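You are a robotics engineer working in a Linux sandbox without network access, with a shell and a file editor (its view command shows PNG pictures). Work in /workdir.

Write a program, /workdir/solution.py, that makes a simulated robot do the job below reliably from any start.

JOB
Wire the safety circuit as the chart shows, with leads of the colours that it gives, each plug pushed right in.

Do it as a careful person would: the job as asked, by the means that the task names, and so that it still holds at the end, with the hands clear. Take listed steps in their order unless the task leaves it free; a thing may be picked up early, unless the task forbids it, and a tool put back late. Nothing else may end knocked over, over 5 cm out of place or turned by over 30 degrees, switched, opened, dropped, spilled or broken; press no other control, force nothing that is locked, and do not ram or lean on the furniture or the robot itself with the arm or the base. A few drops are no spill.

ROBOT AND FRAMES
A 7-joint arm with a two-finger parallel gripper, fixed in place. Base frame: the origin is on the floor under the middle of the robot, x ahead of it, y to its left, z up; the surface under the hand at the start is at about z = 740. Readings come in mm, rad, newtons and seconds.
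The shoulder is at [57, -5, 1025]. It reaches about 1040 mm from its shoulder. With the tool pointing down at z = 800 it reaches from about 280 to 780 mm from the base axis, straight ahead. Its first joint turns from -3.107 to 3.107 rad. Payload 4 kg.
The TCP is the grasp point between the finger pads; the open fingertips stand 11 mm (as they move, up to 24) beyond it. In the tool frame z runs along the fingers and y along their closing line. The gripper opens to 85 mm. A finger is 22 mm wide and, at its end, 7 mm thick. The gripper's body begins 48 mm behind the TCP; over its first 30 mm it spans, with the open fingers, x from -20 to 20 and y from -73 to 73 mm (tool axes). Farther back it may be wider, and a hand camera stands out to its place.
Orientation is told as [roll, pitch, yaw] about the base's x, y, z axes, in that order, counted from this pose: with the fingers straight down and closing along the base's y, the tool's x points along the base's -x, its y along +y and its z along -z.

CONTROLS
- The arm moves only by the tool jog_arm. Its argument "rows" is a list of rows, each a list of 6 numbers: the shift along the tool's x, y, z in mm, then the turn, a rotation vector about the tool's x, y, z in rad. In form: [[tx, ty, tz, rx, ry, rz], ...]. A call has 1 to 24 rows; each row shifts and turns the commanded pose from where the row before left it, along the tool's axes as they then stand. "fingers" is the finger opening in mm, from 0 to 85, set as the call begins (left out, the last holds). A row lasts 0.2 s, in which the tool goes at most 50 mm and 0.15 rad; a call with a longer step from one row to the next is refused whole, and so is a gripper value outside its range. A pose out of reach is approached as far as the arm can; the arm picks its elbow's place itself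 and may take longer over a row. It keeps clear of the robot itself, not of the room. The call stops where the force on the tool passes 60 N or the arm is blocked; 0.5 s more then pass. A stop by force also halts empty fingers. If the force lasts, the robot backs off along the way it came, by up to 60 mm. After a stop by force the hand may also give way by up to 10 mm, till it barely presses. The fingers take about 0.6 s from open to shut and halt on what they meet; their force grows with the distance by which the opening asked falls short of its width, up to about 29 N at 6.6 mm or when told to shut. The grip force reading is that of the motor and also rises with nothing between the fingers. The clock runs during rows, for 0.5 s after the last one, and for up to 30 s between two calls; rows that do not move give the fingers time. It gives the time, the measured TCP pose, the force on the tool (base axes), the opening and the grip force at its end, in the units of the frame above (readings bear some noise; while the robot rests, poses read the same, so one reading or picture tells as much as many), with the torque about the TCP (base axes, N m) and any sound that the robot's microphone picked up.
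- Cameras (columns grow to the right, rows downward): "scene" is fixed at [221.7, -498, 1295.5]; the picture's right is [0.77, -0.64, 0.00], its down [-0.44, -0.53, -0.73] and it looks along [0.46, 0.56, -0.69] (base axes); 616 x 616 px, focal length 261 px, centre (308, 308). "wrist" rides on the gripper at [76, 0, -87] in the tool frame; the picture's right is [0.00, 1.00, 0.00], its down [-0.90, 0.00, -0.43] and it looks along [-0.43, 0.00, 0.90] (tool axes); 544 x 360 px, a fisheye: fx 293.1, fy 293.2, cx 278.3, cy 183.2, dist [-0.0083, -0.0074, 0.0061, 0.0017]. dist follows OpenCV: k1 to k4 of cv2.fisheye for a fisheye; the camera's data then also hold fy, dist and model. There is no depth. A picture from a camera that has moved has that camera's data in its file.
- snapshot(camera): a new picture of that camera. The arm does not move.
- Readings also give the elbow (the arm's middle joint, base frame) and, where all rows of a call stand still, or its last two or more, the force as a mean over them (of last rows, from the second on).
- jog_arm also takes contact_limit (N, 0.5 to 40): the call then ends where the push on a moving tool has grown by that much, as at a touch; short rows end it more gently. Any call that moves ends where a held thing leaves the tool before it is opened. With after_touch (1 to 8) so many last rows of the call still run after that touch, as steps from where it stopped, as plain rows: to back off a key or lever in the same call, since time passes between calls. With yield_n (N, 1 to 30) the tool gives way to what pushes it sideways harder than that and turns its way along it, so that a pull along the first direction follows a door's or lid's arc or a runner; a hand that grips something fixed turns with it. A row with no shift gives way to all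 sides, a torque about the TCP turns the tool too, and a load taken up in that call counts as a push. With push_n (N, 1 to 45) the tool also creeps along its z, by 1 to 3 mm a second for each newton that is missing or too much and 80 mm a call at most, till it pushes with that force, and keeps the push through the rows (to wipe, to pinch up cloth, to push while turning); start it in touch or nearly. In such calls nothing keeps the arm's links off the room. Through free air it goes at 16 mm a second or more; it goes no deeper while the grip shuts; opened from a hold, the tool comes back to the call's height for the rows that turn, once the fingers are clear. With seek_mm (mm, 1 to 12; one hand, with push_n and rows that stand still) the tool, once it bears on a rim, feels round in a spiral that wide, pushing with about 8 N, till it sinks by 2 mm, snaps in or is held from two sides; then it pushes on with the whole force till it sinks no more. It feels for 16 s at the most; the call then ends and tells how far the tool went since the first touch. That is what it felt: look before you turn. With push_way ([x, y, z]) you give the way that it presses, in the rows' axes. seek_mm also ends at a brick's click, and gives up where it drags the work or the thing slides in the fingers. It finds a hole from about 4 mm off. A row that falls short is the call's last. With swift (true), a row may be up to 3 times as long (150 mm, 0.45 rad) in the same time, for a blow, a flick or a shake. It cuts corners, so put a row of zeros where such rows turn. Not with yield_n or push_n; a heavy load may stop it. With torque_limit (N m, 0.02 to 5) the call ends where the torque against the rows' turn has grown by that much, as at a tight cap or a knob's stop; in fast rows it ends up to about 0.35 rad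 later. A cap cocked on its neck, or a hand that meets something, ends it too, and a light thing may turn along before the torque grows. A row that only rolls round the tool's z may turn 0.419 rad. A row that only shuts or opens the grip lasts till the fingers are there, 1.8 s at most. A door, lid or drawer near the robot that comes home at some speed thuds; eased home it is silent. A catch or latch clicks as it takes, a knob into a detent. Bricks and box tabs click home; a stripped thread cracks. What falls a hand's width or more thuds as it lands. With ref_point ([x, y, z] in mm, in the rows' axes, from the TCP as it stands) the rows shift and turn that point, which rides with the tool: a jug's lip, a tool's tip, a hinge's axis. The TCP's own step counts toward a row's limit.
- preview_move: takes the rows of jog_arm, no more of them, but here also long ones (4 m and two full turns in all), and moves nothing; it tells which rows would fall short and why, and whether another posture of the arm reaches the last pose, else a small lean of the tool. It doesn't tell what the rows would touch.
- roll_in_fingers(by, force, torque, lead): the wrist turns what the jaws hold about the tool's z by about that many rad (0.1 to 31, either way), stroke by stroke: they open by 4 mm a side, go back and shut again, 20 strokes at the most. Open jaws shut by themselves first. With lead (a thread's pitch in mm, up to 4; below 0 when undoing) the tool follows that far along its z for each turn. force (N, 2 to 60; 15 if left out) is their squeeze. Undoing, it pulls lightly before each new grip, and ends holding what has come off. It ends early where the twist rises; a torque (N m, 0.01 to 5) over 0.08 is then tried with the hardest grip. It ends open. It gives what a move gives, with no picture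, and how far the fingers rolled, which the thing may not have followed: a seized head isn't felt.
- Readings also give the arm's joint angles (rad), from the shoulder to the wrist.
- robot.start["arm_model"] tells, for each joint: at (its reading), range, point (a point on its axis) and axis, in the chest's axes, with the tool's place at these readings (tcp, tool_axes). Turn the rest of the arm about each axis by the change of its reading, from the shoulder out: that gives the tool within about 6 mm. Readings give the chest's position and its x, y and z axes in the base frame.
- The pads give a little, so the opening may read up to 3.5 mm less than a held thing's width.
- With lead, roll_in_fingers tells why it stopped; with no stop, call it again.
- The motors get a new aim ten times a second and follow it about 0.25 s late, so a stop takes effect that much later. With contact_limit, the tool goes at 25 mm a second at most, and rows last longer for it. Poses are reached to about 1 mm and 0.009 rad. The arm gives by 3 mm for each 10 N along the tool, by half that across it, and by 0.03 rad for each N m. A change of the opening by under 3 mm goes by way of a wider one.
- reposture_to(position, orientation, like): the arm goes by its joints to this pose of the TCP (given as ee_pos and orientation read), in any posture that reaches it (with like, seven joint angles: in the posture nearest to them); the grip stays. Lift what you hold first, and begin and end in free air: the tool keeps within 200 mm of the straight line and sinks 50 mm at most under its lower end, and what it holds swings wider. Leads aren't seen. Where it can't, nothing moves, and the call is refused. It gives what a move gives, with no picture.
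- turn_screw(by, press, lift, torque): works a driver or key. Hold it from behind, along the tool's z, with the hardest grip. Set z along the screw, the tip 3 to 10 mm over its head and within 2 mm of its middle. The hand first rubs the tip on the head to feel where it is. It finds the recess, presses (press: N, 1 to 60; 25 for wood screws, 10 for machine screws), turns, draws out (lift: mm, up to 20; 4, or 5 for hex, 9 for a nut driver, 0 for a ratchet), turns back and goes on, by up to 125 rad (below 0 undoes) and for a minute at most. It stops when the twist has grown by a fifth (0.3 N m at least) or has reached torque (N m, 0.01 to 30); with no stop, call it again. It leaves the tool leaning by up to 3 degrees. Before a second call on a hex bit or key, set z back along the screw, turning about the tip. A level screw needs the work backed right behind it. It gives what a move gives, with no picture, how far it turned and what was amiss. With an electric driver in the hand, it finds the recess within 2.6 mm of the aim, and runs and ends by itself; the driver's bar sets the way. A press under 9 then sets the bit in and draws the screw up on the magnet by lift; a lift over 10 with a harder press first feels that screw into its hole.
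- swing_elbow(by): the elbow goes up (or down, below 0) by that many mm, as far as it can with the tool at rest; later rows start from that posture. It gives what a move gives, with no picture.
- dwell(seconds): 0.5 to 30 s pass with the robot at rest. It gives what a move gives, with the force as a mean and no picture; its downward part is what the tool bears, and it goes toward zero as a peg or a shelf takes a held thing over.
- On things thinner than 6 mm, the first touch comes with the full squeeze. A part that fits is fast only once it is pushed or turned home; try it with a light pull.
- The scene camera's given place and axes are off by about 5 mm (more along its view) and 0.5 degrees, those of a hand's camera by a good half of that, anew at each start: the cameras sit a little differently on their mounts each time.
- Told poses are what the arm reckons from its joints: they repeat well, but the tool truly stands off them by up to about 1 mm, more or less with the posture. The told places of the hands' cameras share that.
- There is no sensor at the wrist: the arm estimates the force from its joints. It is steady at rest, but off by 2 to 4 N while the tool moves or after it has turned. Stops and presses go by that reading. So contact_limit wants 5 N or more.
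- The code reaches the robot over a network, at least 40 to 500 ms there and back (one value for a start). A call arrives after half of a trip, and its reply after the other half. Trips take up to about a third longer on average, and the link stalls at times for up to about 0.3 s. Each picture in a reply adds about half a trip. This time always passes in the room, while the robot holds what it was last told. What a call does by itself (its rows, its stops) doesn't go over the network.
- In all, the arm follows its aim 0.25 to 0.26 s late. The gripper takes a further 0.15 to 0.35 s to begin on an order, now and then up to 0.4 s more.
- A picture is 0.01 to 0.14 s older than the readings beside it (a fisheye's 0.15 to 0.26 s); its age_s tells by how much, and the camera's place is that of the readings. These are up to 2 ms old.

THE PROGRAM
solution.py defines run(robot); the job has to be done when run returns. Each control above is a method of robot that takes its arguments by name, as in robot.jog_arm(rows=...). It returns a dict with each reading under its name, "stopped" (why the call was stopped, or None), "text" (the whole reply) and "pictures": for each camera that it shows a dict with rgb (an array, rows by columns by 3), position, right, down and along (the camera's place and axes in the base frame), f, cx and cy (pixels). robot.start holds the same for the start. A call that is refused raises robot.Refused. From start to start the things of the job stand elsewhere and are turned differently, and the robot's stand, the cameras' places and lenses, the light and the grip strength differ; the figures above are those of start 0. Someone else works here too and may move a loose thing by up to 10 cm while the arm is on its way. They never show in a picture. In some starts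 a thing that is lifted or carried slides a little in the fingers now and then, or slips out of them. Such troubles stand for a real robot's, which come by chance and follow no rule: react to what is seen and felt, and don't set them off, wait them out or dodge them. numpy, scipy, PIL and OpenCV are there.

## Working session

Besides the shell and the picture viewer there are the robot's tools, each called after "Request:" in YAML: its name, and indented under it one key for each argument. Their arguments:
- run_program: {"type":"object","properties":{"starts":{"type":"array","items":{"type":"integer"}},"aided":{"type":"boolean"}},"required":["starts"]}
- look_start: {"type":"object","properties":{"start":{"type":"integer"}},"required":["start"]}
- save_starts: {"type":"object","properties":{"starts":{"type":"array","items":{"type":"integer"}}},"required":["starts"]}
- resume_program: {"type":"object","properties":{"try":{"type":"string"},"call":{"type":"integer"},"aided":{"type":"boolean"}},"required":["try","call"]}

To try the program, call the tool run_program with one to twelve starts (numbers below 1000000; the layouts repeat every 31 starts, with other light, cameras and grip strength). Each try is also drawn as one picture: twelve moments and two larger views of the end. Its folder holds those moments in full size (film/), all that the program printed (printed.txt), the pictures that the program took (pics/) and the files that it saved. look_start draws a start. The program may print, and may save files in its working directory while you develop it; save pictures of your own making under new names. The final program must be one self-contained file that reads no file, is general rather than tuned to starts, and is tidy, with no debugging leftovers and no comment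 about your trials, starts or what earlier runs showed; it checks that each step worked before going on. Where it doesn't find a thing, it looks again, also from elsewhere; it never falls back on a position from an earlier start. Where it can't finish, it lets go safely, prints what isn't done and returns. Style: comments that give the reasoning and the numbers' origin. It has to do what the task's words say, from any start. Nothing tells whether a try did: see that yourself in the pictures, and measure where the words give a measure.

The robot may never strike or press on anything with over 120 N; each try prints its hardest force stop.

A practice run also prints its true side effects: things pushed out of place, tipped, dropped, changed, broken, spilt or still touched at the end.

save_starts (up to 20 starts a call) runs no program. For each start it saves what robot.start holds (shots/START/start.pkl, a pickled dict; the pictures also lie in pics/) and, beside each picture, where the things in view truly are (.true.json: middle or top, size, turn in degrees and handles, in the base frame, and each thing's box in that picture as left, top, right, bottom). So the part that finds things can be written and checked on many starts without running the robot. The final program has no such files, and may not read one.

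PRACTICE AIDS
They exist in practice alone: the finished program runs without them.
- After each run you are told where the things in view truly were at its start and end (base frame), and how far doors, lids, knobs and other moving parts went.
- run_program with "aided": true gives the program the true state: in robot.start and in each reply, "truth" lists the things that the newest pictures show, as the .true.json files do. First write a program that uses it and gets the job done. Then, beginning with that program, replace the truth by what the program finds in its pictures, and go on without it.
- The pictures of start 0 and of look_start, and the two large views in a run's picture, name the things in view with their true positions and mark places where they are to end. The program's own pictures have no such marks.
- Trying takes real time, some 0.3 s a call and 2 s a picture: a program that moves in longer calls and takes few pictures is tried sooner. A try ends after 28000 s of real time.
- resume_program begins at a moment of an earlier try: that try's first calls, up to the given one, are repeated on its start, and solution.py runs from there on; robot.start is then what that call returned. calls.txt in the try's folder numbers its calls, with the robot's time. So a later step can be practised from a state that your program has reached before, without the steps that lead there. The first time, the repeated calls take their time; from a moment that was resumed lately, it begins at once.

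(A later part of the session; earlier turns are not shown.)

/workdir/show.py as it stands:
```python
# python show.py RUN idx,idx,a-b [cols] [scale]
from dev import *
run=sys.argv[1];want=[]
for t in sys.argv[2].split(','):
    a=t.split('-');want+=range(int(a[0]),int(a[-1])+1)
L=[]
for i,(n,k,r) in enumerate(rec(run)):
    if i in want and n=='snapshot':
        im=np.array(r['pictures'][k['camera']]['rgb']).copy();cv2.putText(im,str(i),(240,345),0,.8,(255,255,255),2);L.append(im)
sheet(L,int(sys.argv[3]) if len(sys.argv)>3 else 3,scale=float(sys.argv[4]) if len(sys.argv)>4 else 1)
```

Request:
run_program:
  starts: [0,1,2,3,4,5,6,7,8,9]
  aided: true

```text
start 0: the program ran to its end; ended at 874 s after 485 calls; force stops 0; side effects: none; picture: runs/011_start0/film.png
truly, at the start (base frame, mm): red lead middle [413.0, 405.0, 743.0]; red plug middle [517.0, 358.0, 746.0], turned -124.0 degrees; red plug middle [494.0, 325.0, 746.0], turned -124.0 degrees; red lead middle [400.0, 234.0, 743.0]; red plug middle [509.0, 270.0, 746.0], turned -82.0 degrees; red plug middle [514.0, 230.0, 746.0], turned -82.0 degrees; yellow lead middle [438.0, 176.0, 743.0]; yellow plug middle [552.0, 188.0, 746.0], turned -94.0 degrees; yellow plug middle [549.0, 148.0, 746.0], turned -94.0 degrees; yellow lead middle [433.0, 34.0, 743.0]; yellow plug middle [539.0, 76.0, 746.0], turned -79.0 degrees; yellow plug middle [547.0, 37.0, 746.0], turned -79.0 degrees; blue lead middle [469.0, -90.0, 743.0]; blue plug middle [582.0, -68.0, 746.0], turned -89.0 degrees; blue plug middle [583.0, -108.0, 746.0], turned -89.0 degrees; blue lead middle [468.0, -166.0, 743.0]
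truly, at the end (base frame, mm): red lead middle [527.0, 203.0, 760.0]; red plug middle [630.0, 289.0, 774.0], turned -90.0 degrees; red plug middle [630.0, 119.0, 774.0], turned -90.0 degrees; red lead middle [533.0, 153.0, 762.0]; red plug middle [630.0, 255.0, 774.0], turned -90.0 degrees; red plug middle [630.0, 51.0, 774.0], turned -90.0 degrees; yellow lead middle [522.0, 143.0, 757.0]; yellow plug middle [630.0, 202.0, 774.0], turned -90.0 degrees; yellow plug middle [630.0, 85.0, 774.0], turned -90.0 degrees; yellow lead middle [529.0, 77.0, 762.0]; yellow plug middle [630.0, 168.0, 774.0], turned -90.0 degrees; yellow plug middle [630.0, -17.0, 774.0], turned -90.0 degrees; blue lead middle [529.0, -74.0, 759.0]; blue plug middle [630.0, 17.0, 774.0], turned -90.0 degrees; blue plug middle [631.0, -168.0, 774.0], turned -90.0 degrees; blue lead middle [522.0, -142.0, 759.0]
With a yellow lead, the plug snagged or was lost on the way.
With a yellow lead, the plug snagged or was lost on the way.
All wires are made, and each plug was seen to be right in.

start 1: the program ran to its end; ended at 1251 s after 585 calls; force stops 0; side effects: none; picture: runs/011_start1/film.png
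truly, at the start (base frame, mm): red lead middle [370.0, 339.0, 743.0]; red plug middle [462.0, 407.0, 746.0], turned -64.0 degrees; red plug middle [479.0, 371.0, 746.0], turned -64.0 degrees; red lead middle [450.0, 340.0, 746.0]; red plug middle [566.0, 335.0, 746.0], turned -116.0 degrees; red plug middle [549.0, 299.0, 746.0], turned -116.0 degrees; yellow lead middle [450.0, 178.0, 743.0]; yellow plug middle [555.0, 224.0, 746.0], turned -77.0 degrees; yellow plug middle [564.0, 185.0, 746.0], turned -77.0 degrees; yellow lead middle [452.0, 117.0, 743.0]; yellow plug middle [564.0, 141.0, 746.0], turned -88.0 degrees; yellow plug middle [565.0, 101.0, 746.0], turned -88.0 degrees; blue lead middle [452.0, 20.0, 746.0]; blue plug middle [563.0, 47.0, 746.0], turned -83.0 degrees; blue plug middle [564.0, 28.0, 746.0], turned -82.0 degrees; blue lead middle [486.0, -25.0, 748.0]
truly, at the end (base frame, mm): red lead middle [528.0, 253.0, 759.0]; red plug middle [630.0, 339.0, 774.0], turned -90.0 degrees; red plug middle [630.0, 169.0, 774.0], turned -90.0 degrees; red lead middle [535.0, 198.0, 763.0]; red plug middle [630.0, 305.0, 774.0], turned -90.0 degrees; red plug middle [630.0, 101.0, 774.0], turned -90.0 degrees; yellow lead middle [522.0, 194.0, 757.0]; yellow plug middle [630.0, 252.0, 774.0], turned -90.0 degrees; yellow plug middle [630.0, 135.0, 774.0], turned -90.0 degrees; yellow lead middle [529.0, 128.0, 762.0]; yellow plug middle [630.0, 218.0, 774.0], turned -90.0 degrees; yellow plug middle [630.0, 33.0, 774.0], turned -90.0 degrees; blue lead middle [529.0, -32.0, 760.0]; blue plug middle [630.0, 67.0, 774.0], turned -90.0 degrees; blue plug middle [631.0, -118.0, 774.0], turned -90.0 degrees; blue lead middle [532.0, -87.0, 762.0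]
With a blue lead, the plug snagged or was lost on the way.
With a blue lead, the plug snagged or was lost on the way.
With a red lead, the plug snagged or was lost on the way.
With a green lead, the plug snagged or was lost on the way.
With a green lead, the plug had to be pulled clear first.
With a green lead, the plug snagged or was lost on the way.
With a green lead, the plug had to be pulled clear first.
All wires are made, and each plug was seen to be right in.

start 2: the program ran to its end; ended at 1020 s after 554 calls; force stops 0; side effects: none; picture: runs/011_start2/film.png
truly, at the start (base frame, mm): red lead middle [353.0, 510.0, 743.0]; red plug middle [466.0, 489.0, 746.0], turned -111.0 degrees; red plug middle [452.0, 452.0, 746.0], turned -110.0 degrees; red lead middle [410.0, 391.0, 743.0]; red plug middle [524.0, 384.0, 746.0], turned -104.0 degrees; red plug middle [515.0, 345.0, 746.0], turned -104.0 degrees; yellow lead middle [429.0, 230.0, 743.0]; yellow plug middle [536.0, 271.0, 746.0], turned -79.0 degrees; yellow plug middle [544.0, 231.0, 746.0], turned -79.0 degrees; yellow lead middle [411.0, 80.0, 743.0]; yellow plug middle [519.0, 117.0, 746.0], turned -82.0 degrees; yellow plug middle [525.0, 77.0, 746.0], turned -82.0 degrees; blue lead middle [416.0, 0.0, 743.0]; blue plug middle [525.0, 37.0, 746.0], turned -81.0 degrees; blue plug middle [531.0, -2.0, 746.0], turned -81.0 degrees; blue lead middle [414.0, -63.0, 743.0]
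truly, at the end (base frame, mm): red lead middle [477.0, 301.0, 762.0]; red plug middle [580.0, 389.0, 774.0], turned -90.0 degrees; red plug middle [580.0, 219.0, 774.0], turned -90.0 degrees; red lead middle [486.0, 245.0, 763.0]; red plug middle [580.0, 355.0, 774.0], turned -90.0 degrees; red plug middle [580.0, 151.0, 774.0], turned -90.0 degrees; yellow lead middle [472.0, 243.0, 757.0]; yellow plug middle [580.0, 302.0, 774.0], turned -90.0 degrees; yellow plug middle [580.0, 185.0, 774.0], turned -90.0 degrees; yellow lead middle [479.0, 177.0, 763.0]; yellow plug middle [580.0, 268.0, 774.0], turned -90.0 degrees; yellow plug middle [580.0, 83.0, 774.0], turned -90.0 degrees; blue lead middle [301.0, 67.0, 743.0]; blue plug middle [422.0, 38.0, 746.0], turned -111.0 degrees; blue plug middle [372.0, -18.0, 746.0], turned -121.0 degrees; blue lead middle [465.0, -67.0, 752.0]
With a red lead, the plug snagged or was lost on the way.
With a blue lead, the fingers did not shut on what they went for.
With a blue lead, the fingers did not shut on what they went for.
With a blue lead, the fingers did not shut on what they went for.
With a blue lead, the fingers did not shut on what they went for.
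With a blue lead, the fingers did not shut on what they went for.
With a blue lead, the fingers did not shut on what they went for.
With a blue lead, the fingers did not shut on what they went for.
With a blue lead, the fingers did not shut on what they went for.
With a blue lead, the fingers did not shut on what they went for.
With a blue lead, the fingers did not shut on what they went for.
With a blue lead, the fingers did not shut on what they went for.
Not done: blue from 4 to RESET A; blue from 7 to RESET B

start 3: the program ran to its end; ended at 952 s after 568 calls; force stops 0; side effects: none; picture: runs/011_start3/film.png
truly, at the start (base frame, mm): red lead middle [592.0, 382.0, 743.0]; red plug middle [704.0, 360.0, 746.0], turned -111.0 degrees; red plug middle [689.0, 323.0, 746.0], turned -111.0 degrees; red lead middle [390.0, 183.0, 745.0]; red plug middle [503.0, 212.0, 746.0], turned -82.0 degrees; red plug middle [500.0, 179.0, 746.0], turned -85.0 degrees; yellow lead middle [405.0, 139.0, 743.0]; yellow plug middle [519.0, 121.0, 746.0], turned -109.0 degrees; yellow plug middle [504.0, 85.0, 746.0], turned -104.0 degrees; yellow lead middle [416.0, -1.0, 743.0]; yellow plug middle [529.0, 17.0, 746.0], turned -91.0 degrees; yellow plug middle [528.0, -23.0, 746.0], turned -91.0 degrees; blue lead middle [405.0, -112.0, 743.0]; blue plug middle [511.0, -67.0, 746.0], turned -77.0 degrees; blue plug middle [520.0, -106.0, 746.0], turned -77.0 degrees; blue lead middle [387.0, -233.0, 743.0]
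truly, at the end (base frame, mm): red lead middle [527.0, 153.0, 761.0]; red plug middle [630.0, 239.0, 774.0], turned -90.0 degrees; red plug middle [630.0, 69.0, 774.0], turned -90.0 degrees; red lead middle [536.0, 96.0, 764.0]; red plug middle [630.0, 205.0, 774.0], turned -90.0 degrees; red plug middle [630.0, 1.0, 774.0], turned -90.0 degrees; yellow lead middle [522.0, 94.0, 756.0]; yellow plug middle [630.0, 152.0, 774.0], turned -90.0 degrees; yellow plug middle [630.0, 35.0, 774.0], turned -90.0 degrees; yellow lead middle [530.0, 26.0, 758.0]; yellow plug middle [630.0, 118.0, 774.0], turned -90.0 degrees; yellow plug middle [631.0, -67.0, 774.0], turned -90.0 degrees; blue lead middle [529.0, -126.0, 762.0]; blue plug middle [630.0, -33.0, 774.0], turned -90.0 degrees; blue plug middle [631.0, -218.0, 774.0], turned -90.0 degrees; blue lead middle [522.0, -192.0, 757.0]
With a red lead, the plug snagged or was lost on the way.
With a red lead, the plug had to be pulled clear first.
With a red lead, the plug had to be pulled clear first.
With a red lead, the plug had to be pulled clear first.
With a red lead, the plug had to be pulled clear first.
With a blue lead, the plug snagged or was lost on the way.
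All wires are made, and each plug was seen to be right in.

start 4: the program ran to its end; ended at 788 s after 430 calls; force stops 0; side effects: none; picture: runs/011_start4/film.png
truly, at the start (base frame, mm): red lead middle [472.0, 445.0, 743.0]; red plug middle [585.0, 467.0, 746.0], turned -89.0 degrees; red plug middle [585.0, 427.0, 746.0], turned -89.0 degrees; red lead middle [331.0, 266.0, 743.0]; red plug middle [428.0, 328.0, 746.0], turned -67.0 degrees; red plug middle [443.0, 291.0, 746.0], turned -67.0 degrees; yellow lead middle [419.0, 222.0, 743.0]; yellow plug middle [531.0, 241.0, 746.0], turned -91.0 degrees; yellow plug middle [531.0, 201.0, 746.0], turned -91.0 degrees; yellow lead middle [385.0, 49.0, 743.0]; yellow plug middle [492.0, 88.0, 746.0], turned -80.0 degrees; yellow plug middle [499.0, 48.0, 746.0], turned -80.0 degrees; blue lead middle [395.0, -36.0, 743.0]; blue plug middle [507.0, -8.0, 746.0], turned -86.0 degrees; blue plug middle [510.0, -48.0, 746.0], turned -86.0 degrees; blue lead middle [421.0, -133.0, 743.0]
truly, at the end (base frame, mm): red lead middle [477.0, 252.0, 761.0]; red plug middle [580.0, 339.0, 774.0], turned -90.0 degrees; red plug middle [580.0, 169.0, 774.0], turned -90.0 degrees; red lead middle [483.0, 202.0, 763.0]; red plug middle [580.0, 305.0, 774.0], turned -90.0 degrees; red plug middle [580.0, 101.0, 774.0], turned -90.0 degrees; yellow lead middle [472.0, 193.0, 758.0]; yellow plug middle [580.0, 252.0, 774.0], turned -90.0 degrees; yellow plug middle [580.0, 135.0, 774.0], turned -90.0 degrees; yellow lead middle [479.0, 127.0, 762.0]; yellow plug middle [580.0, 218.0, 774.0], turned -90.0 degrees; yellow plug middle [580.0, 33.0, 774.0], turned -90.0 degrees; blue lead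 middle [479.0, -22.0, 763.0]; blue plug middle [580.0, 67.0, 774.0], turned -90.0 degrees; blue plug middle [580.0, -118.0, 774.0], turned -90.0 degrees; blue lead middle [472.0, -93.0, 757.0]
All wires are made, and each plug was seen to be right in.

start 5: the program ran to its end; ended at 959 s after 548 calls; force stops 0; side effects: none; picture: runs/011_start5/film.png
truly, at the start (base frame, mm): red lead middle [459.0, 432.0, 743.0]; red plug middle [570.0, 468.0, 746.0], turned -77.0 degrees; red plug middle [569.0, 434.0, 746.0], turned -79.0 degrees; red lead middle [490.0, 366.0, 743.0]; red plug middle [604.0, 373.0, 746.0], turned -93.0 degrees; red plug middle [599.0, 334.0, 746.0], turned -97.0 degrees; yellow lead middle [524.0, 221.0, 743.0]; yellow plug middle [627.0, 271.0, 746.0], turned -74.0 degrees; yellow plug middle [638.0, 232.0, 746.0], turned -74.0 degrees; yellow lead middle [461.0, 129.0, 743.0]; yellow plug middle [575.0, 132.0, 746.0], turned -99.0 degrees; yellow plug middle [569.0, 92.0, 746.0], turned -99.0 degrees; blue lead middle [468.0, 14.0, 743.0]; blue plug middle [576.0, 52.0, 746.0], turned -80.0 degrees; blue plug middle [583.0, 13.0, 746.0], turned -80.0 degrees; blue lead middle [465.0, -54.0, 743.0]
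truly, at the end (base frame, mm): red lead middle [577.0, 302.0, 762.0]; red plug middle [680.0, 389.0, 774.0], turned -90.0 degrees; red plug middle [680.0, 219.0, 774.0], turned -90.0 degrees; red lead middle [582.0, 253.0, 763.0]; red plug middle [680.0, 355.0, 774.0], turned -90.0 degrees; red plug middle [680.0, 151.0, 774.0], turned -90.0 degrees; yellow lead middle [572.0, 243.0, 758.0]; yellow plug middle [680.0, 302.0, 774.0], turned -90.0 degrees; yellow plug middle [680.0, 185.0, 774.0], turned -90.0 degrees; yellow lead middle [579.0, 177.0, 762.0]; yellow plug middle [680.0, 268.0, 774.0], turned -90.0 degrees; yellow plug middle [680.0, 83.0, 774.0], turned -90.0 degrees; blue lead middle [579.0, 25.0, 761.0]; blue plug middle [680.0, 117.0, 774.0], turned -90.0 degrees; blue plug middle [681.0, -68.0, 774.0], turned -90.0 degrees; blue lead middle [572.0, -37.0, 757.0]
With a blue lead, the plug snagged or was lost on the way.
With a green lead, the plug snagged or was lost on the way.
With a green lead, the plug snagged or was lost on the way.
With a green lead, the plug had to be pulled clear first.
With a green lead, the plug had to be pulled clear first.
With a green lead, the plug snagged or was lost on the way.
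All wires are made, and each plug was seen to be right in.

start 6: the program ran to its end; ended at 1590 s after 954 calls; force stops 0; side effects: none; picture: runs/011_start6/film.png
truly, at the start (base frame, mm): red lead middle [437.0, 474.0, 743.0]; red plug middle [551.0, 475.0, 746.0], turned -100.0 degrees; red plug middle [544.0, 435.0, 746.0], turned -100.0 degrees; red lead middle [470.0, 365.0, 743.0]; red plug middle [584.0, 359.0, 746.0], turned -103.0 degrees; red plug middle [575.0, 320.0, 746.0], turned -103.0 degrees; yellow lead middle [457.0, 239.0, 744.0]; yellow plug middle [569.0, 275.0, 746.0], turned -80.0 degrees; yellow plug middle [568.0, 233.0, 746.0], turned -83.0 degrees; yellow lead middle [471.0, 192.0, 744.0]; yellow plug middle [580.0, 159.0, 746.0], turned -113.0 degrees; yellow plug middle [566.0, 128.0, 746.0], turned -114.0 degrees; blue lead middle [445.0, 40.0, 743.0]; blue plug middle [559.0, 37.0, 746.0], turned -101.0 degrees; blue plug middle [552.0, -2.0, 746.0], turned -101.0 degrees; blue lead middle [418.0, -73.0, 743.0]
truly, at the end (base frame, mm): red lead middle [527.0, 302.0, 762.0]; red plug middle [630.0, 389.0, 774.0], turned -90.0 degrees; red plug middle [630.0, 219.0, 774.0], turned -90.0 degrees; red lead middle [532.0, 253.0, 767.0]; red plug middle [631.0, 355.0, 774.0], turned -90.0 degrees; red plug middle [630.0, 151.0, 774.0], turned -90.0 degrees; yellow lead middle [521.0, 245.0, 759.0]; yellow plug middle [630.0, 302.0, 774.0], turned -90.0 degrees; yellow plug middle [629.0, 185.0, 774.0], turned -90.0 degrees; yellow lead middle [514.0, 273.0, 756.0]; yellow plug middle [628.0, 268.0, 774.0], turned -90.0 degrees; yellow plug middle [617.0, 270.0, 750.0], turned -110.0 degrees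; blue lead middle [529.0, 23.0, 760.0]; blue plug middle [630.0, 117.0, 774.0], turned -90.0 degrees; blue plug middle [630.0, -68.0, 774.0], turned -90.0 degrees; blue lead middle [521.0, -43.0, 757.0]
With a yellow lead, the plug snagged or was lost on the way.
With a yellow lead, the plug snagged or was lost on the way.
With a yellow lead, the plug snagged or was lost on the way.
With a yellow lead, the plug had to be pulled clear first.
With a yellow lead, the plug had to be pulled clear first.
With a yellow lead, the plug had to be pulled clear first.
With a yellow lead, the plug had to be pulled clear first.
With a yellow lead, the plug had to be pulled clear first.
With a yellow lead, the plug had to be pulled clear first.
With a yellow lead, the plug is no longer where it was seen.
With a yellow lead, the plug is no longer where it was seen.
With a green lead, the plug snagged or was lost on the way.
With a green lead, a finger came down on something.
With a green lead, a finger came down on something.
With a green lead, the plug had to be pulled clear first.
With a green lead, a finger came down on something.
With a green lead, a finger came down on something.
With a green lead, a finger came down on something.
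With a green lead, the plug had to be pulled clear first.
With a green lead, the plug had to be pulled clear first.
With a green lead, the plug snagged or was lost on the way.
With a green lead, the plug snagged or was lost on the way.
Not done: yellow from GATE B to 5; green from 8 to LAMP B

start 7: the program ran to its end; ended at 962 s after 541 calls; force stops 0; side effects: none; picture: runs/011_start7/film.png
truly, at the start (base frame, mm): red lead middle [469.0, 470.0, 743.0]; red plug middle [580.0, 444.0, 746.0], turned -113.0 degrees; red plug middle [564.0, 407.0, 746.0], turned -113.0 degrees; red lead middle [438.0, 364.0, 743.0]; red plug middle [552.0, 351.0, 746.0], turned -107.0 degrees; red plug middle [540.0, 313.0, 746.0], turned -107.0 degrees; yellow lead middle [398.0, 208.0, 743.0]; yellow plug middle [510.0, 232.0, 746.0], turned -88.0 degrees; yellow plug middle [511.0, 192.0, 746.0], turned -88.0 degrees; yellow lead middle [478.0, 47.0, 743.0]; yellow plug middle [590.0, 71.0, 746.0], turned -89.0 degrees; yellow plug middle [591.0, 31.0, 746.0], turned -89.0 degrees; blue lead middle [428.0, -23.0, 743.0]; blue plug middle [541.0, -2.0, 746.0], turned -90.0 degrees; blue plug middle [541.0, -42.0, 746.0], turned -90.0 degrees; blue lead middle [416.0, -84.0, 743.0]
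truly, at the end (base frame, mm): red lead middle [527.0, 253.0, 761.0]; red plug middle [630.0, 339.0, 774.0], turned -90.0 degrees; red plug middle [630.0, 169.0, 774.0], turned -90.0 degrees; red lead middle [533.0, 203.0, 763.0]; red plug middle [630.0, 305.0, 774.0], turned -90.0 degrees; red plug middle [630.0, 101.0, 774.0], turned -90.0 degrees; yellow lead middle [522.0, 191.0, 757.0]; yellow plug middle [630.0, 252.0, 774.0], turned -90.0 degrees; yellow plug middle [630.0, 135.0, 774.0], turned -90.0 degrees; yellow lead middle [530.0, 127.0, 759.0]; yellow plug middle [630.0, 218.0, 774.0], turned -90.0 degrees; yellow plug middle [630.0, 33.0, 774.0], turned -90.0 degrees; blue lead middle [528.0, -26.0, 763.0]; blue plug middle [630.0, 67.0, 774.0], turned -90.0 degrees; blue plug middle [630.0, -118.0, 774.0], turned -90.0 degrees; blue lead middle [522.0, -92.0, 757.0]
With a green lead, the plug snagged or was lost on the way.
With a green lead, the plug snagged or was lost on the way.
With a blue lead, the plug snagged or was lost on the way.
With a blue lead, the plug snagged or was lost on the way.
With a green lead, the plug snagged or was lost on the way.
All wires are made, and each plug was seen to be right in.

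start 8: the program ran to its end; ended at 843 s after 481 calls; force stops 0; side effects: none; picture: runs/011_start8/film.png
truly, at the start (base frame, mm): red lead middle [404.0, 497.0, 743.0]; red plug middle [514.0, 466.0, 746.0], turned -116.0 degrees; red plug middle [496.0, 430.0, 746.0], turned -116.0 degrees; red lead middle [432.0, 352.0, 743.0]; red plug middle [544.0, 378.0, 746.0], turned -87.0 degrees; red plug middle [545.0, 338.0, 746.0], turned -87.0 degrees; yellow lead middle [420.0, 267.0, 743.0]; yellow plug middle [530.0, 300.0, 746.0], turned -84.0 degrees; yellow plug middle [534.0, 260.0, 746.0], turned -84.0 degrees; yellow lead middle [380.0, 100.0, 743.0]; yellow plug middle [486.0, 143.0, 746.0], turned -78.0 degrees; yellow plug middle [494.0, 104.0, 746.0], turned -78.0 degrees; blue lead middle [382.0, 34.0, 743.0]; blue plug middle [496.0, 38.0, 746.0], turned -98.0 degrees; blue plug middle [491.0, -2.0, 746.0], turned -98.0 degrees; blue lead middle [398.0, -37.0, 743.0]
truly, at the end (base frame, mm): red lead middle [477.0, 303.0, 761.0]; red plug middle [580.0, 389.0, 774.0], turned -90.0 degrees; red plug middle [580.0, 219.0, 774.0], turned -90.0 degrees; red lead middle [484.0, 252.0, 758.0]; red plug middle [580.0, 355.0, 774.0], turned -90.0 degrees; red plug middle [580.0, 151.0, 774.0], turned -90.0 degrees; yellow lead middle [472.0, 244.0, 758.0]; yellow plug middle [580.0, 302.0, 774.0], turned -90.0 degrees; yellow plug middle [580.0, 185.0, 774.0], turned -90.0 degrees; yellow lead middle [480.0, 177.0, 759.0]; yellow plug middle [580.0, 268.0, 774.0], turned -90.0 degrees; yellow plug middle [580.0, 83.0, 774.0], turned -90.0 degrees; blue lead middle [479.0, 24.0, 761.0]; blue plug middle [580.0,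 117.0, 774.0], turned -90.0 degrees; blue plug middle [580.0, -68.0, 774.0], turned -90.0 degrees; blue lead middle [472.0, -45.0, 759.0]
With a yellow lead, the plug snagged or was lost on the way.
With a yellow lead, the plug snagged or was lost on the way.
With a blue lead, the plug snagged or was lost on the way.
All wires are made, and each plug was seen to be right in.

start 9: the program ran to its end; ended at 1378 s after 785 calls; force stops 0; side effects: none; picture: runs/011_start9/film.png
truly, at the start (base frame, mm): red lead middle [433.0, 404.0, 743.0]; red plug middle [532.0, 460.0, 746.0], turned -71.0 degrees; red plug middle [546.0, 423.0, 746.0], turned -71.0 degrees; red lead middle [453.0, 310.0, 743.0]; red plug middle [555.0, 361.0, 746.0], turned -74.0 degrees; red plug middle [566.0, 322.0, 746.0], turned -74.0 degrees; yellow lead middle [422.0, 229.0, 744.0]; yellow plug middle [536.0, 269.0, 746.0], turned -79.0 degrees; yellow plug middle [526.0, 239.0, 747.0], turned -70.0 degrees; yellow lead middle [467.0, 179.0, 745.0]; yellow plug middle [579.0, 186.0, 746.0], turned -98.0 degrees; yellow plug middle [580.0, 149.0, 746.0], turned -97.0 degrees; blue lead middle [436.0, 8.0, 744.0]; blue plug middle [531.0, 75.0, 746.0], turned -61.0 degrees; blue plug middle [539.0, 49.0, 746.0], turned -60.0 degrees; blue lead middle [471.0, -40.0, 744.0]
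truly, at the end (base frame, mm): red lead middle [433.0, 404.0, 743.0]; red plug middle [532.0, 460.0, 746.0], turned -71.0 degrees; red plug middle [546.0, 423.0, 746.0], turned -71.0 degrees; red lead middle [308.0, 256.0, 744.0]; red plug middle [414.0, 317.0, 746.0], turned -80.0 degrees; red plug middle [421.0, 201.0, 746.0], turned -103.0 degrees; yellow lead middle [540.0, 221.0, 766.0]; yellow plug middle [630.0, 302.0, 774.0], turned -89.0 degrees; yellow plug middle [630.0, 185.0, 774.0], turned -90.0 degrees; yellow lead middle [545.0, 180.0, 767.0]; yellow plug middle [630.0, 83.0, 774.0], turned 89.0 degrees; yellow plug middle [630.0, 268.0, 774.0], turned 90.0 degrees; blue lead middle [529.0, 17.0, 761.0]; blue plug middle [630.0, 117.0, 774.0], turned -89.0 degrees; blue plug middle [630.0, -68.0, 774.0], turned -90.0 degrees; blue lead middle [533.0, -46.0, 760.0]
With a yellow lead, the plug snagged or was lost on the way.
With a red lead, the plug snagged or was lost on the way.
With a red lead, the fingers did not shut on what they went for.
With a red lead, the fingers did not shut on what they went for.
With a red lead, the fingers did not shut on what they went for.
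With a red lead, the fingers did not shut on what they went for.
With a red lead, the fingers did not shut on what they went for.
With a red lead, the fingers did not shut on what they went for.
With a red lead, the plug had to be pulled clear first.
With a red lead, the plug had to be pulled clear first.
With a red lead, the plug snagged or was lost on the way.
With a red lead, the plug had to be pulled clear first.
With a red lead, the plug had to be pulled clear first.
With a yellow lead, the plug had to be pulled clear first.
With a yellow lead, the plug had to be pulled clear first.
With a yellow lead, the plug snagged or was lost on the way.
With a green lead, the plug snagged or was lost on the way.
With a green lead, the plug snagged or was lost on the way.
Not done: red from STOP A to 1; red from STOP B to 3
```

```bash
cd /workdir; python st.py 011; grep -n -v '  \. ' runs/011_start2/log.txt | grep -E "blue|SETBACK|CLOSED|GRASP|TOUCH|PULL|ASIDE" | awk -F'[][ ]' '$2>=380' | cut -c1-230 | head -70
```

```text
011_start0 moves 18 aside 2 pull 0 probe 17 push 16 snap 16 untw 1 touch 0 minsup 1.00 inhand max 1.6 minsup 0.67 out -0.3..1.1 crowd [8] F 17 874 s real 1256.25
011_start1 moves 23 aside 2 pull 2 probe 16 push 16 snap 16 untw 0 touch 0 minsup 0.75 inhand max 2.1 minsup 0.65 out -0.6..0.8 crowd [16] F 19 1251 s real 1607.37
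011_start2 moves 26 aside 2 pull 0 probe 20 push 16 snap 13 untw 0 touch 0 minsup 1.00 inhand max 2.3 minsup 0.64 out -0.4..18.2 crowd [2] F 29 1020 s real 1373.41
011_start3 moves 22 aside 0 pull 4 probe 16 push 16 snap 16 untw 1 touch 1 minsup 0.86 inhand max 2.0 minsup 0.77 out -0.7..0.8 crowd [119, 34, 39, 36] F 19 952 s real 1552.31
011_start4 moves 16 aside 1 pull 0 probe 16 push 16 snap 16 untw 2 touch 0 minsup 1.00 inhand max 1.7 minsup 0.75 out -1.1..0.9 crowd [] F 17 788 s real 1145.63
011_start5 moves 22 aside 1 pull 2 probe 16 push 16 snap 16 untw 0 touch 0 minsup 1.00 inhand max 2.9 minsup 0.72 out -0.5..1.3 crowd [26, 7] F 18 959 s real 1338.24
011_start6 moves 35 aside 3 pull 14 probe 13 push 13 snap 13 untw 1 touch 5 minsup 0.75 inhand max 1.7 minsup 0.75 out -0.8..2.3 crowd [1, 6] F 19 1590 s real 2160.09
011_start7 moves 21 aside 2 pull 0 probe 17 push 16 snap 16 untw 1 touch 0 minsup 1.00 inhand max 2.4 minsup 0.59 out -0.3..1.3 crowd [1, 2, 6] F 19 962 s real 1498.09
011_start8 moves 19 aside 1 pull 0 probe 16 push 16 snap 16 untw 0 touch 0 minsup 1.00 inhand max 1.9 minsup 0.69 out -0.4..1.2 crowd [2] F 17 843 s real 1198.88
011_start9 moves 31 aside 2 pull 12 probe 13 push 13 snap 13 untw 1 touch 0 minsup 0.97 inhand max 3.4 minsup 0.62 out -0.6..3.4 crowd [2, 1, 10, 22, 70, 1, 28, 30, 11, 1] F 17 1378 s real 1944.5
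503:[394 728] GRASP (24, 'opening', 23.0, 'crowding', 0, 'lean', [0.08, 0.0])
508:[398 735] CLOSED [0.56, 0.05, 0.06] gap 12.9 F [1.0, 0.2, 1.1]
532:[418 770] GRASP (24, 'opening', 23.0, 'crowding', 0, 'lean', [0.08, 0.0])
537:[422 778] CLOSED [0.26, -0.39, -0.24] gap 12.9 F [0.0, -1.3, 0.9]
559:[440 819] GRASP (24, 'opening', 23.0, 'crowding', 0, 'lean', [0.08, 0.0])
564:[444 827] CLOSED [-0.06, 0.01, 0.16] gap 12.0 F [-0.5, -3.2, 1.1]
587:[463 863] GRASP (24, 'opening', 23.0, 'crowding', 0, 'lean', [0.08, 0.0])
592:[467 871] CLOSED [0.63, 0.4, 0.46] gap 12.9 F [0.8, -0.2, -1.5]
615:[486 913] GRASP (24, 'opening', 23.0, 'crowding', 0, 'lean', [0.08, 0.0])
620:[490 920] CLOSED [0.26, -0.14, -0.04] gap 12.9 F [0.6, -0.4, -1.2]
648:[512 958] SEATED blue 10 [-1.27, 0.36, 0.01] [(1.0, 0.17), (2.3, 0.17), (0.9, 0.17), (1.3, 0.19)]
651:[514 961] SEATED blue 13 [0.34, 0.02, 0.43] [(-0.3, 0.98), (1.3, 0.92), (2.5, 0.84), (-0.4, 0.5)]
656:[518 967]    found blue [(1.85, [419.0, 39.0, 746.0], -21), (1.83, [369.0, -15.0, 746.0], -31), (1.79, [559.0, 16.0, 746.0], 34)]
657:[518 967] PAIR blue [(13, [578.0, -102.0], 0), (None, [419.0, 39.0], -21), (None, [369.0, -15.0], -31), (None, [559.0, 16.0], 34)] [([(0, 1, 70), (2, 3, 70)], 143.9), ([(0, 2, 70), (1, 3, 70)], 147.6), ([(1, 2, 17), (0, 3, 5)]
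675:[532 987] SEATED blue 13 [0.28, 0.19, 0.45] [(-0.3, 0.98), (1.4, 0.9), (2.7, 0.84), (6.1, 0.55)]
680:[536 992]    found blue [(1.84, [419.0, 40.0, 746.0], -21), (1.82, [369.0, -15.0, 746.0], -32), (1.79, [559.0, 16.0, 746.0], 34)]
681:[536 992] PAIR blue [(13, [578.0, -102.0], 0), (None, [419.0, 40.0], -21), (None, [369.0, -15.0], -32), (None, [559.0, 16.0], 34)] [([(0, 1, 70), (2, 3, 70)], 149.5), ([(0, 2, 70), (1, 3, 70)], 149.5), ([(1, 2, 15), (0, 3, 5)]
699:[550 1012] SEATED blue 13 [0.21, 0.17, 0.44] [(-0.2, 0.98), (1.2, 0.88), (2.7, 0.84), (0.3, 0.47)]
```

```bash
cd /workdir && grep -v '  \. ' runs/011_start2/log.txt | grep -v -E "found|stretch" | awk -F'[][ ]' '$2>=60 && $2<380' | cut -c1-230 | grep -n -A60 -m1 "MOVE blue" | head -80
```

```text
56:[201 385] MOVE blue [-68.4, -147.4, 6.47] -> 10
57-[207 395] MEASURE blue [528.85, -47.62, 746.26] -0.58 -0.07 support 1.0 moved 0.47
58-[207 395] GRASP (24, 'opening', 23.0, 'crowding', 0, 'lean', [0.08, 0.0])
59-[211 402] CLOSED [0.5, 0.75, -0.34] gap 12.9 F [1.6, -0.8, 2.4]
60-[213 410] INHAND [-1.29, 0.46, -0.79] tip [-1.3, -0.36, -0.42] climb 0.84 yaw -1.3 support 0.6399999856948853 centre [548.55, 14.78, 773.34]
61-[215 414] PROBE 0 0 tip [1.74, 0.14, -1.49] F [-10.1, 0.7, 1.2]
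62-[220 421] PROBE 0 3 tip [1.85, -0.02, 1.73] F [-11.5, 0.1, 0.5]
63-[223 426] PROBE 0 -3 tip [1.97, 0.52, -4.41] F [-10.8, -1.3, 1.1]
64-[226 430] PROBE 3 0 tip [2.08, 3.27, -1.22] F [-11.2, 0.8, 0.6]
65-[229 435] PROBE -3 0 tip [1.85, -2.88, -1.95] F [-9.6, -0.3, 0.6]
66-[234 442] PROBE 0 6 tip [2.31, -0.39, 3.96] F [-11.7, 0.4, 0.0]
67-[239 449] PROBE 0 -6 tip [4.95, -0.08, -8.47] F [-5.5, 1.1, -3.4]
68-[240 452] PUSH 7 tip [8.67, -0.03, -13.22] F [-23.6, -0.3, 3.3] 
69-[241 453] PUSH 11 tip [9.39, 0.24, -14.04] F [-27.3, -0.6, 4.8] 
70-[242 455] PUSH 15 tip [9.3, 0.27, -14.33] F [-28.2, -1.3, 5.3] 
71-[247 462] SEATED blue 10 [-18.23, -0.69, -0.3] [(2.0, 0.42), (7.7, 0.44), (11.1, 0.5), (18.2, 0.56)]
72-[249 464] PAIR blue [(10, [559.0, 15.0], 0), (None, [536.0, -90.0], -29), (None, [419.0, 39.0], -21), (None, [369.0, -15.0], -31)] [([(0, 1, 5), (2, 3, 9)], 0.0), ([(0, 2, 70), (1, 3, 70)], 155.7), ([(1, 2, 36), (0, 3, 70)], 121.6
73-[249 464] MOVE blue [-58.19, -189.54, 6.48] -> 13
74-[255 474] MEASURE blue [538.55, -91.52, 746.29] -29.06 -0.29 support 1.0 moved 0.56
75-[255 474] GRASP (24, 'opening', 23.0, 'crowding', 0, 'lean', [0.08, 0.0])
76-[259 482] CLOSED [0.31, -0.3, -0.14] gap 12.9 F [0.8, -1.4, -0.4]
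77-[261 488] INHAND [-1.25, 0.02, -1.23] tip [-1.27, -0.03, -0.2] climb 2.15 yaw 0.03 support 0.9599999785423279 centre [548.99, -101.92, 772.93]
78-[263 492] PROBE 0 0 tip [7.21, -0.01, -0.33] F [-5.6, 2.6, -0.5]
79-[264 494] PUSH 7 tip [15.8, 0.04, -0.43] F [-17.7, 1.7, 5.4] heard: snap
80-[269 500] SEATED blue 13 [0.14, 0.15, 0.43] [(-0.1, 0.98), (1.2, 0.87), (2.6, 0.86), (6.2, 0.55)]
81-[271 503] PAIR blue [(10, [559.0, 15.0], 0), (13, [577.0, -102.0], 0), (None, [419.0, 40.0], -21), (None, [369.0, -15.0], -31)] [([(0, 1, 12), (2, 3, 11)], 0.0), ([(0, 2, 70), (1, 3, 54)], 131.2), ([(1, 2, 70), (0, 3, 70)], 147.4)
82-[271 503] MOVE blue [-34.73, -85.0, 34.0] -> 10
83-[276 513] CLOSED [0.16, -0.01, -0.08] gap 0.0 F [0.3, 1.6, 0.7]
84-[276 513] SETBACK the fingers did not shut on what they went for
85-[280 518] PAIR blue [(10, [559.0, 15.0], 0), (13, [577.0, -102.0], 0), (None, [419.0, 39.0], -21), (None, [369.0, -15.0], -31)] [([(0, 1, 13), (2, 3, 9)], 0.0), ([(0, 2, 70), (1, 3, 54)], 132.4), ([(1, 2, 70), (0, 3, 70)], 147.9)]
86-[280 518] MOVE blue [-34.73, -85.0, 34.0] -> 10
87-[284 527] CLOSED [-0.14, -0.11, -0.58] gap 0.0 F [0.7, 2.4, -2.3]
88-[284 527] SETBACK the fingers did not shut on what they went for
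89-[288 533] PAIR blue [(10, [559.0, 15.0], 0), (13, [577.0, -102.0], 0), (None, [419.0, 39.0], -20), (None, [369.0, -15.0], -31)] [([(0, 1, 11), (2, 3, 13)], 0.0), ([(0, 2, 70), (1, 3, 56)], 131.7), ([(1, 2, 70), (0, 3, 70)], 145.5)
90-[288 533] MOVE blue [-34.73, -85.0, 34.0] -> 10
91-[293 543] CLOSED [-0.24, -0.41, 0.22] gap 0.0 F [1.6, 2.6, -1.1]
92-[293 543] SETBACK the fingers did not shut on what they went for
93-[297 548] PAIR blue [(10, [559.0, 15.0], 0), (13, [577.0, -102.0], 0), (None, [419.0, 40.0], -21), (None, [369.0, -15.0], -31)] [([(0, 1, 14), (2, 3, 13)], 0.0), ([(0, 2, 70), (1, 3, 55)], 128.1), ([(1, 2, 70), (0, 3, 70)], 143.1)
94-[297 548] MOVE blue [-34.73, -85.0, 34.0] -> 10
95-[303 560] CLOSED [-0.14, 0.09, -0.38] gap 0.0 F [0.3, 0.9, 0.8]
96-[303 560] SETBACK the fingers did not shut on what they went for
97-[307 565] PAIR blue [(10, [559.0, 15.0], 0), (13, [577.0, -102.0], 0), (None, [419.0, 39.0], -21), (None, [369.0, -15.0], -31)] [([(0, 1, 13), (2, 3, 12)], 0.0), ([(0, 2, 70), (1, 3, 52)], 126.7), ([(1, 2, 70), (0, 3, 70)], 144.4)
98-[307 565] MOVE blue [-34.73, -85.0, 34.0] -> 10
99-[311 574] CLOSED [-0.04, -0.11, 0.42] gap 0.0 F [0.4, -0.7, 2.2]
100-[311 574] SETBACK the fingers did not shut on what they went for
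101-[315 580] PAIR blue [(10, [559.0, 15.0], 0), (13, [577.0, -102.0], 0), (None, [419.0, 40.0], -21), (None, [369.0, -15.0], -31)] [([(0, 1, 10), (2, 3, 9)], 0.0), ([(0, 2, 70), (1, 3, 54)], 135.0), ([(1, 2, 70), (0, 3, 70)], 150.5)]
102-[315 580] MOVE blue [-34.73, -85.0, 34.0] -> 10
103-[319 589] CLOSED [-0.44, 0.19, 0.12] gap 0.0 F [-0.1, -0.1, 0.2]
104-[319 589] SETBACK the fingers did not shut on what they went for
105-[323 594] PAIR blue [(10, [559.0, 15.0], 0), (13, [577.0, -102.0], 0), (None, [419.0, 40.0], -20), (None, [369.0, -15.0], -31)] [([(0, 1, 12), (2, 3, 12)], 0.0), ([(0, 2, 70), (1, 3, 53)], 128.4), ([(1, 2, 70), (0, 3, 70)], 145.7)
106-[323 594] MOVE blue [-34.73, -85.0, 34.0] -> 10
107-[327 603] CLOSED [0.16, -0.11, -0.28] gap 0.0 F [-0.2, 0.1, 0.5]
108-[327 603] SETBACK the fingers did not shut on what they went for
109-[331 609] PAIR blue [(10, [559.0, 15.0], 0), (13, [577.0, -102.0], 0), (None, [419.0, 40.0], -21), (None, [369.0, -15.0], -31)] [([(0, 1, 13), (2, 3, 11)], 0.0), ([(0, 2, 70), (1, 3, 57)], 132.1), ([(1, 2, 70), (0, 3, 70)], 145.4)
110-[331 609] MOVE blue [-34.73, -85.0, 34.0] -> 10
111-[336 619] CLOSED [0.16, -0.51, 0.12] gap 0.0 F [1.0, 0.0, 1.0]
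112-[336 619] SETBACK the fingers did not shut on what they went for
113-[340 625] PAIR blue [(10, [559.0, 15.0], 0), (13, [577.0, -102.0], 0), (None, [419.0, 40.0], -21), (None, [368.0, -15.0], -31)] [([(0, 1, 16), (2, 3, 9)], 0.0), ([(0, 2, 70), (1, 3, 55)], 130.9), ([(1, 2, 70), (0, 3, 70)], 145.4)]
114-[340 625] MOVE blue [-34.73, -85.0, 34.0] -> 10
115-[346 636] CLOSED [-0.44, -0.01, 0.42] gap 0.0 F [0.2, 0.4, -0.1]
116-[346 636] SETBACK the fingers did not shut on what they went for
```

```bash
cd /workdir && python show.py 011_start2 201,207,213,247,249,261 3 1 && awk -F'[][ ]' '$2>=208 && $2<=247' runs/011_start2/log.txt | cut -c1-200
```

```text
[208 398]   . jog 5 {'fingers': 22.999999999999996} [521.9, -46.8, 819.9] [0.002, 0.079, 3.135] F [-2.3, -1.6, 0.6] g 22.7 j7 0.13  
[209 399]   . jog 5  [521.7, -47.8, 780.7] [0.002, 0.081, 3.135] F [-2.1, 0.1, 1.0] g 22.7 j7 0.14  
[210 401]   . jog 4 {'contact_limit': 8} [522.2, -46.8, 764.9] [-0.007, 0.077, 3.127] F [1.2, -1.0, 2.7] g 22.7 j7 0.14  
[211 402]   . jog 2 {'fingers': 0} [522.3, -46.8, 765.2] [-0.007, 0.078, 3.127] F [1.6, -0.8, 2.4] g 12.9 j7 0.14  
[211 402] CLOSED [0.5, 0.75, -0.34] gap 12.9 F [1.6, -0.8, 2.4]
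[212 410]   . jog 12 {'contact_limit': 9} [543.2, 14.4, 793.0] [0.0, 0.082, -3.138] F [0.0, 0.5, -1.3] g 12.3 j7 0.0  
[213 410] INHAND [-1.29, 0.46, -0.79] tip [-1.3, -0.36, -0.42] climb 0.84 yaw -1.3 support 0.6399999856948853 centre [548.55, 14.78, 773.34]
[214 412]   . jog 2  [553.0, 14.8, 792.8] [0.002, 0.075, 3.138] F [-1.1, 0.1, -1.7] g 12.3 j7 -0.0  
[215 414]   . jog 7  [559.6, 15.1, 791.5] [0.0, 0.073, 3.14] F [-10.1, 0.7, 1.2] g 12.3 j7 -0.0  
[215 414] PROBE 0 0 tip [1.74, 0.14, -1.49] F [-10.1, 0.7, 1.2]
[216 415]   . jog 3  [552.2, 15.0, 793.2] [0.0, 0.085, 3.138] F [0.5, -0.2, -0.8] g 12.3 j7 -0.0  
[217 417]   . jog 2  [553.1, 14.2, 795.2] [0.002, 0.073, -3.136] F [-0.3, 0.8, -2.0] g 12.3 j7 0.0  
[218 418]   . jog 2  [552.8, 15.6, 796.2] [-0.006, 0.079, 3.138] F [1.1, -1.2, -3.6] g 12.3 j7 0.0  
[219 419]   . jog 2  [552.5, 14.9, 795.8] [0.0, 0.085, 3.138] F [1.2, -0.1, -1.5] g 12.3 j7 -0.0  
[220 421]   . jog 7  [559.8, 14.8, 794.9] [0.007, 0.068, -3.135] F [-11.5, 0.1, 0.5] g 12.0 j7 -0.0  
[220 421] PROBE 0 3 tip [1.85, -0.02, 1.73] F [-11.5, 0.1, 0.5]
[221 422]   . jog 3  [552.6, 14.4, 795.4] [0.007, 0.08, -3.136] F [2.1, 0.2, -1.7] g 12.0 j7 -0.0  
[222 424]   . jog 2  [553.1, 15.1, 789.6] [-0.005, 0.077, 3.136] F [-0.2, 1.4, -0.7] g 12.0 j7 0.0  
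[223 426]   . jog 7  [560.0, 15.3, 788.9] [0.0, 0.064, -3.138] F [-10.8, -1.3, 1.1] g 12.0 j7 0.0  
[223 426] PROBE 0 -3 tip [1.97, 0.52, -4.41] F [-10.8, -1.3, 1.1]
[224 427]   . jog 3  [552.6, 14.6, 789.9] [0.0, 0.077, -3.138] F [1.8, 1.3, -1.9] g 12.0 j7 0.0  
[225 428]   . jog 2  [552.7, 18.2, 792.6] [0.0, 0.075, -3.138] F [1.2, 0.9, -1.9] g 12.0 j7 -0.0  
[226 430]   . jog 7  [559.9, 18.3, 791.7] [-0.002, 0.075, 3.137] F [-11.2, 0.8, 0.6] g 12.0 j7 -0.01  
[226 430] PROBE 3 0 tip [2.08, 3.27, -1.22] F [-11.2, 0.8, 0.6]
[227 432]   . jog 3  [552.8, 18.1, 792.4] [-0.002, 0.087, 3.136] F [0.9, -0.5, -2.7] g 12.0 j7 -0.01  
[228 433]   . jog 2  [552.7, 11.8, 792.8] [0.005, 0.08, -3.138] F [-0.3, 0.9, -3.0] g 12.0 j7 0.0  
[229 435]   . jog 7  [559.9, 11.9, 791.4] [0.0, 0.063, -3.138] F [-9.6, -0.3, 0.6] g 12.0 j7 0.01  
[229 435] PROBE -3 0 tip [1.85, -2.88, -1.95] F [-9.6, -0.3, 0.6]
[230 436]   . jog 3  [552.8, 12.2, 793.3] [0.0, 0.076, -3.138] F [1.2, 0.1, -3.3] g 12.0 j7 0.01  
[231 438]   . jog 2  [553.4, 14.1, 798.4] [0.0, 0.075, 3.136] F [-1.0, -0.3, -3.9] g 12.0 j7 -0.0  
[232 439]   . jog 2  [553.3, 14.1, 798.3] [0.0, 0.075, 3.136] F [-0.4, -0.9, -4.0] g 12.0 j7 -0.0  
[233 440]   . jog 2  [553.3, 14.1, 798.3] [0.0, 0.075, 3.136] F [-0.6, -1.5, -3.8] g 12.0 j7 -0.0  
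[234 442]   . jog 7  [560.3, 14.6, 797.2] [-0.002, 0.066, 3.138] F [-11.7, 0.4, 0.0] g 12.0 j7 -0.0  
[234 442] PROBE 0 6 tip [2.31, -0.39, 3.96] F [-11.7, 0.4, 0.0]
[235 443]   . jog 3  [553.2, 14.0, 798.3] [-0.002, 0.078, 3.136] F [1.5, 1.2, -2.5] g 12.0 j7 -0.0  
[236 445]   . jog 4  [553.0, 15.6, 787.3] [-0.002, 0.078, 3.136] F [0.3, 0.8, -1.2] g 12.0 j7 -0.0  
[237 446]   . jog 2  [552.1, 14.6, 786.1] [-0.002, 0.079, -3.138] F [0.5, 0.4, -1.5] g 12.0 j7 0.0  
[238 447]   . jog 2  [552.6, 15.1, 787.3] [0.003, 0.084, -3.138] F [0.5, 0.2, -3.1] g 12.0 j7 -0.0  
[239 449]   . jog 7  [562.9, 15.0, 784.7] [0.002, 0.068, 3.138] F [-5.5, 1.1, -3.4] g 12.0 j7 -0.0  
[239 449] PROBE 0 -6 tip [4.95, -0.08, -8.47] F [-5.5, 1.1, -3.4]
[240 452]   . jog 8  [567.1, 15.0, 780.8] [0.0, 0.044, 3.138] F [-23.6, -0.3, 3.3] g 12.0 j7 0.02  
[240 452] PUSH 7 tip [8.67, -0.03, -13.22] F [-23.6, -0.3, 3.3] 
[241 453]   . jog 4  [568.0, 15.2, 780.3] [0.0, 0.035, 3.14] F [-27.3, -0.6, 4.8] g 12.0 j7 0.02  
[241 453] PUSH 11 tip [9.39, 0.24, -14.04] F [-27.3, -0.6, 4.8] 
[242 455]   . jog 4  [568.2, 15.3, 780.5] [0.0, 0.021, 3.138] F [-28.2, -1.3, 5.3] g 12.0 j7 0.02  
[242 455] PUSH 15 tip [9.3, 0.27, -14.33] F [-28.2, -1.3, 5.3] 
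[243 456]   . jog 3  [568.2, 15.1, 780.8] [0.005, 0.012, 3.136] F [-3.0, -0.6, 1.1] g 12.0 j7 0.01  
[244 458]   . jog 2 {'fingers': 22.0} [568.2, 15.1, 781.0] [0.005, 0.009, 3.137] F [-0.5, 0.1, -1.5] g 22.1 j7 0.01  
[245 460]   . jog 5  [569.0, 14.6, 839.6] [-0.002, 0.014, 3.136] F [-0.7, 0.9, -3.3] g 22.1 j7 0.01  
[246 462]   . jog 5 {'fingers': 85} [507.2, 16.0, 841.7] [0.007, 0.254, -3.14] F [0.2, 1.4, -2.6] g 85.1 j7 -0.01  
[247 462] SEATED blue 10 [-18.23, -0.69, -0.3] [(2.0, 0.42), (7.7, 0.44), (11.1, 0.5), (18.2, 0.56)]
```

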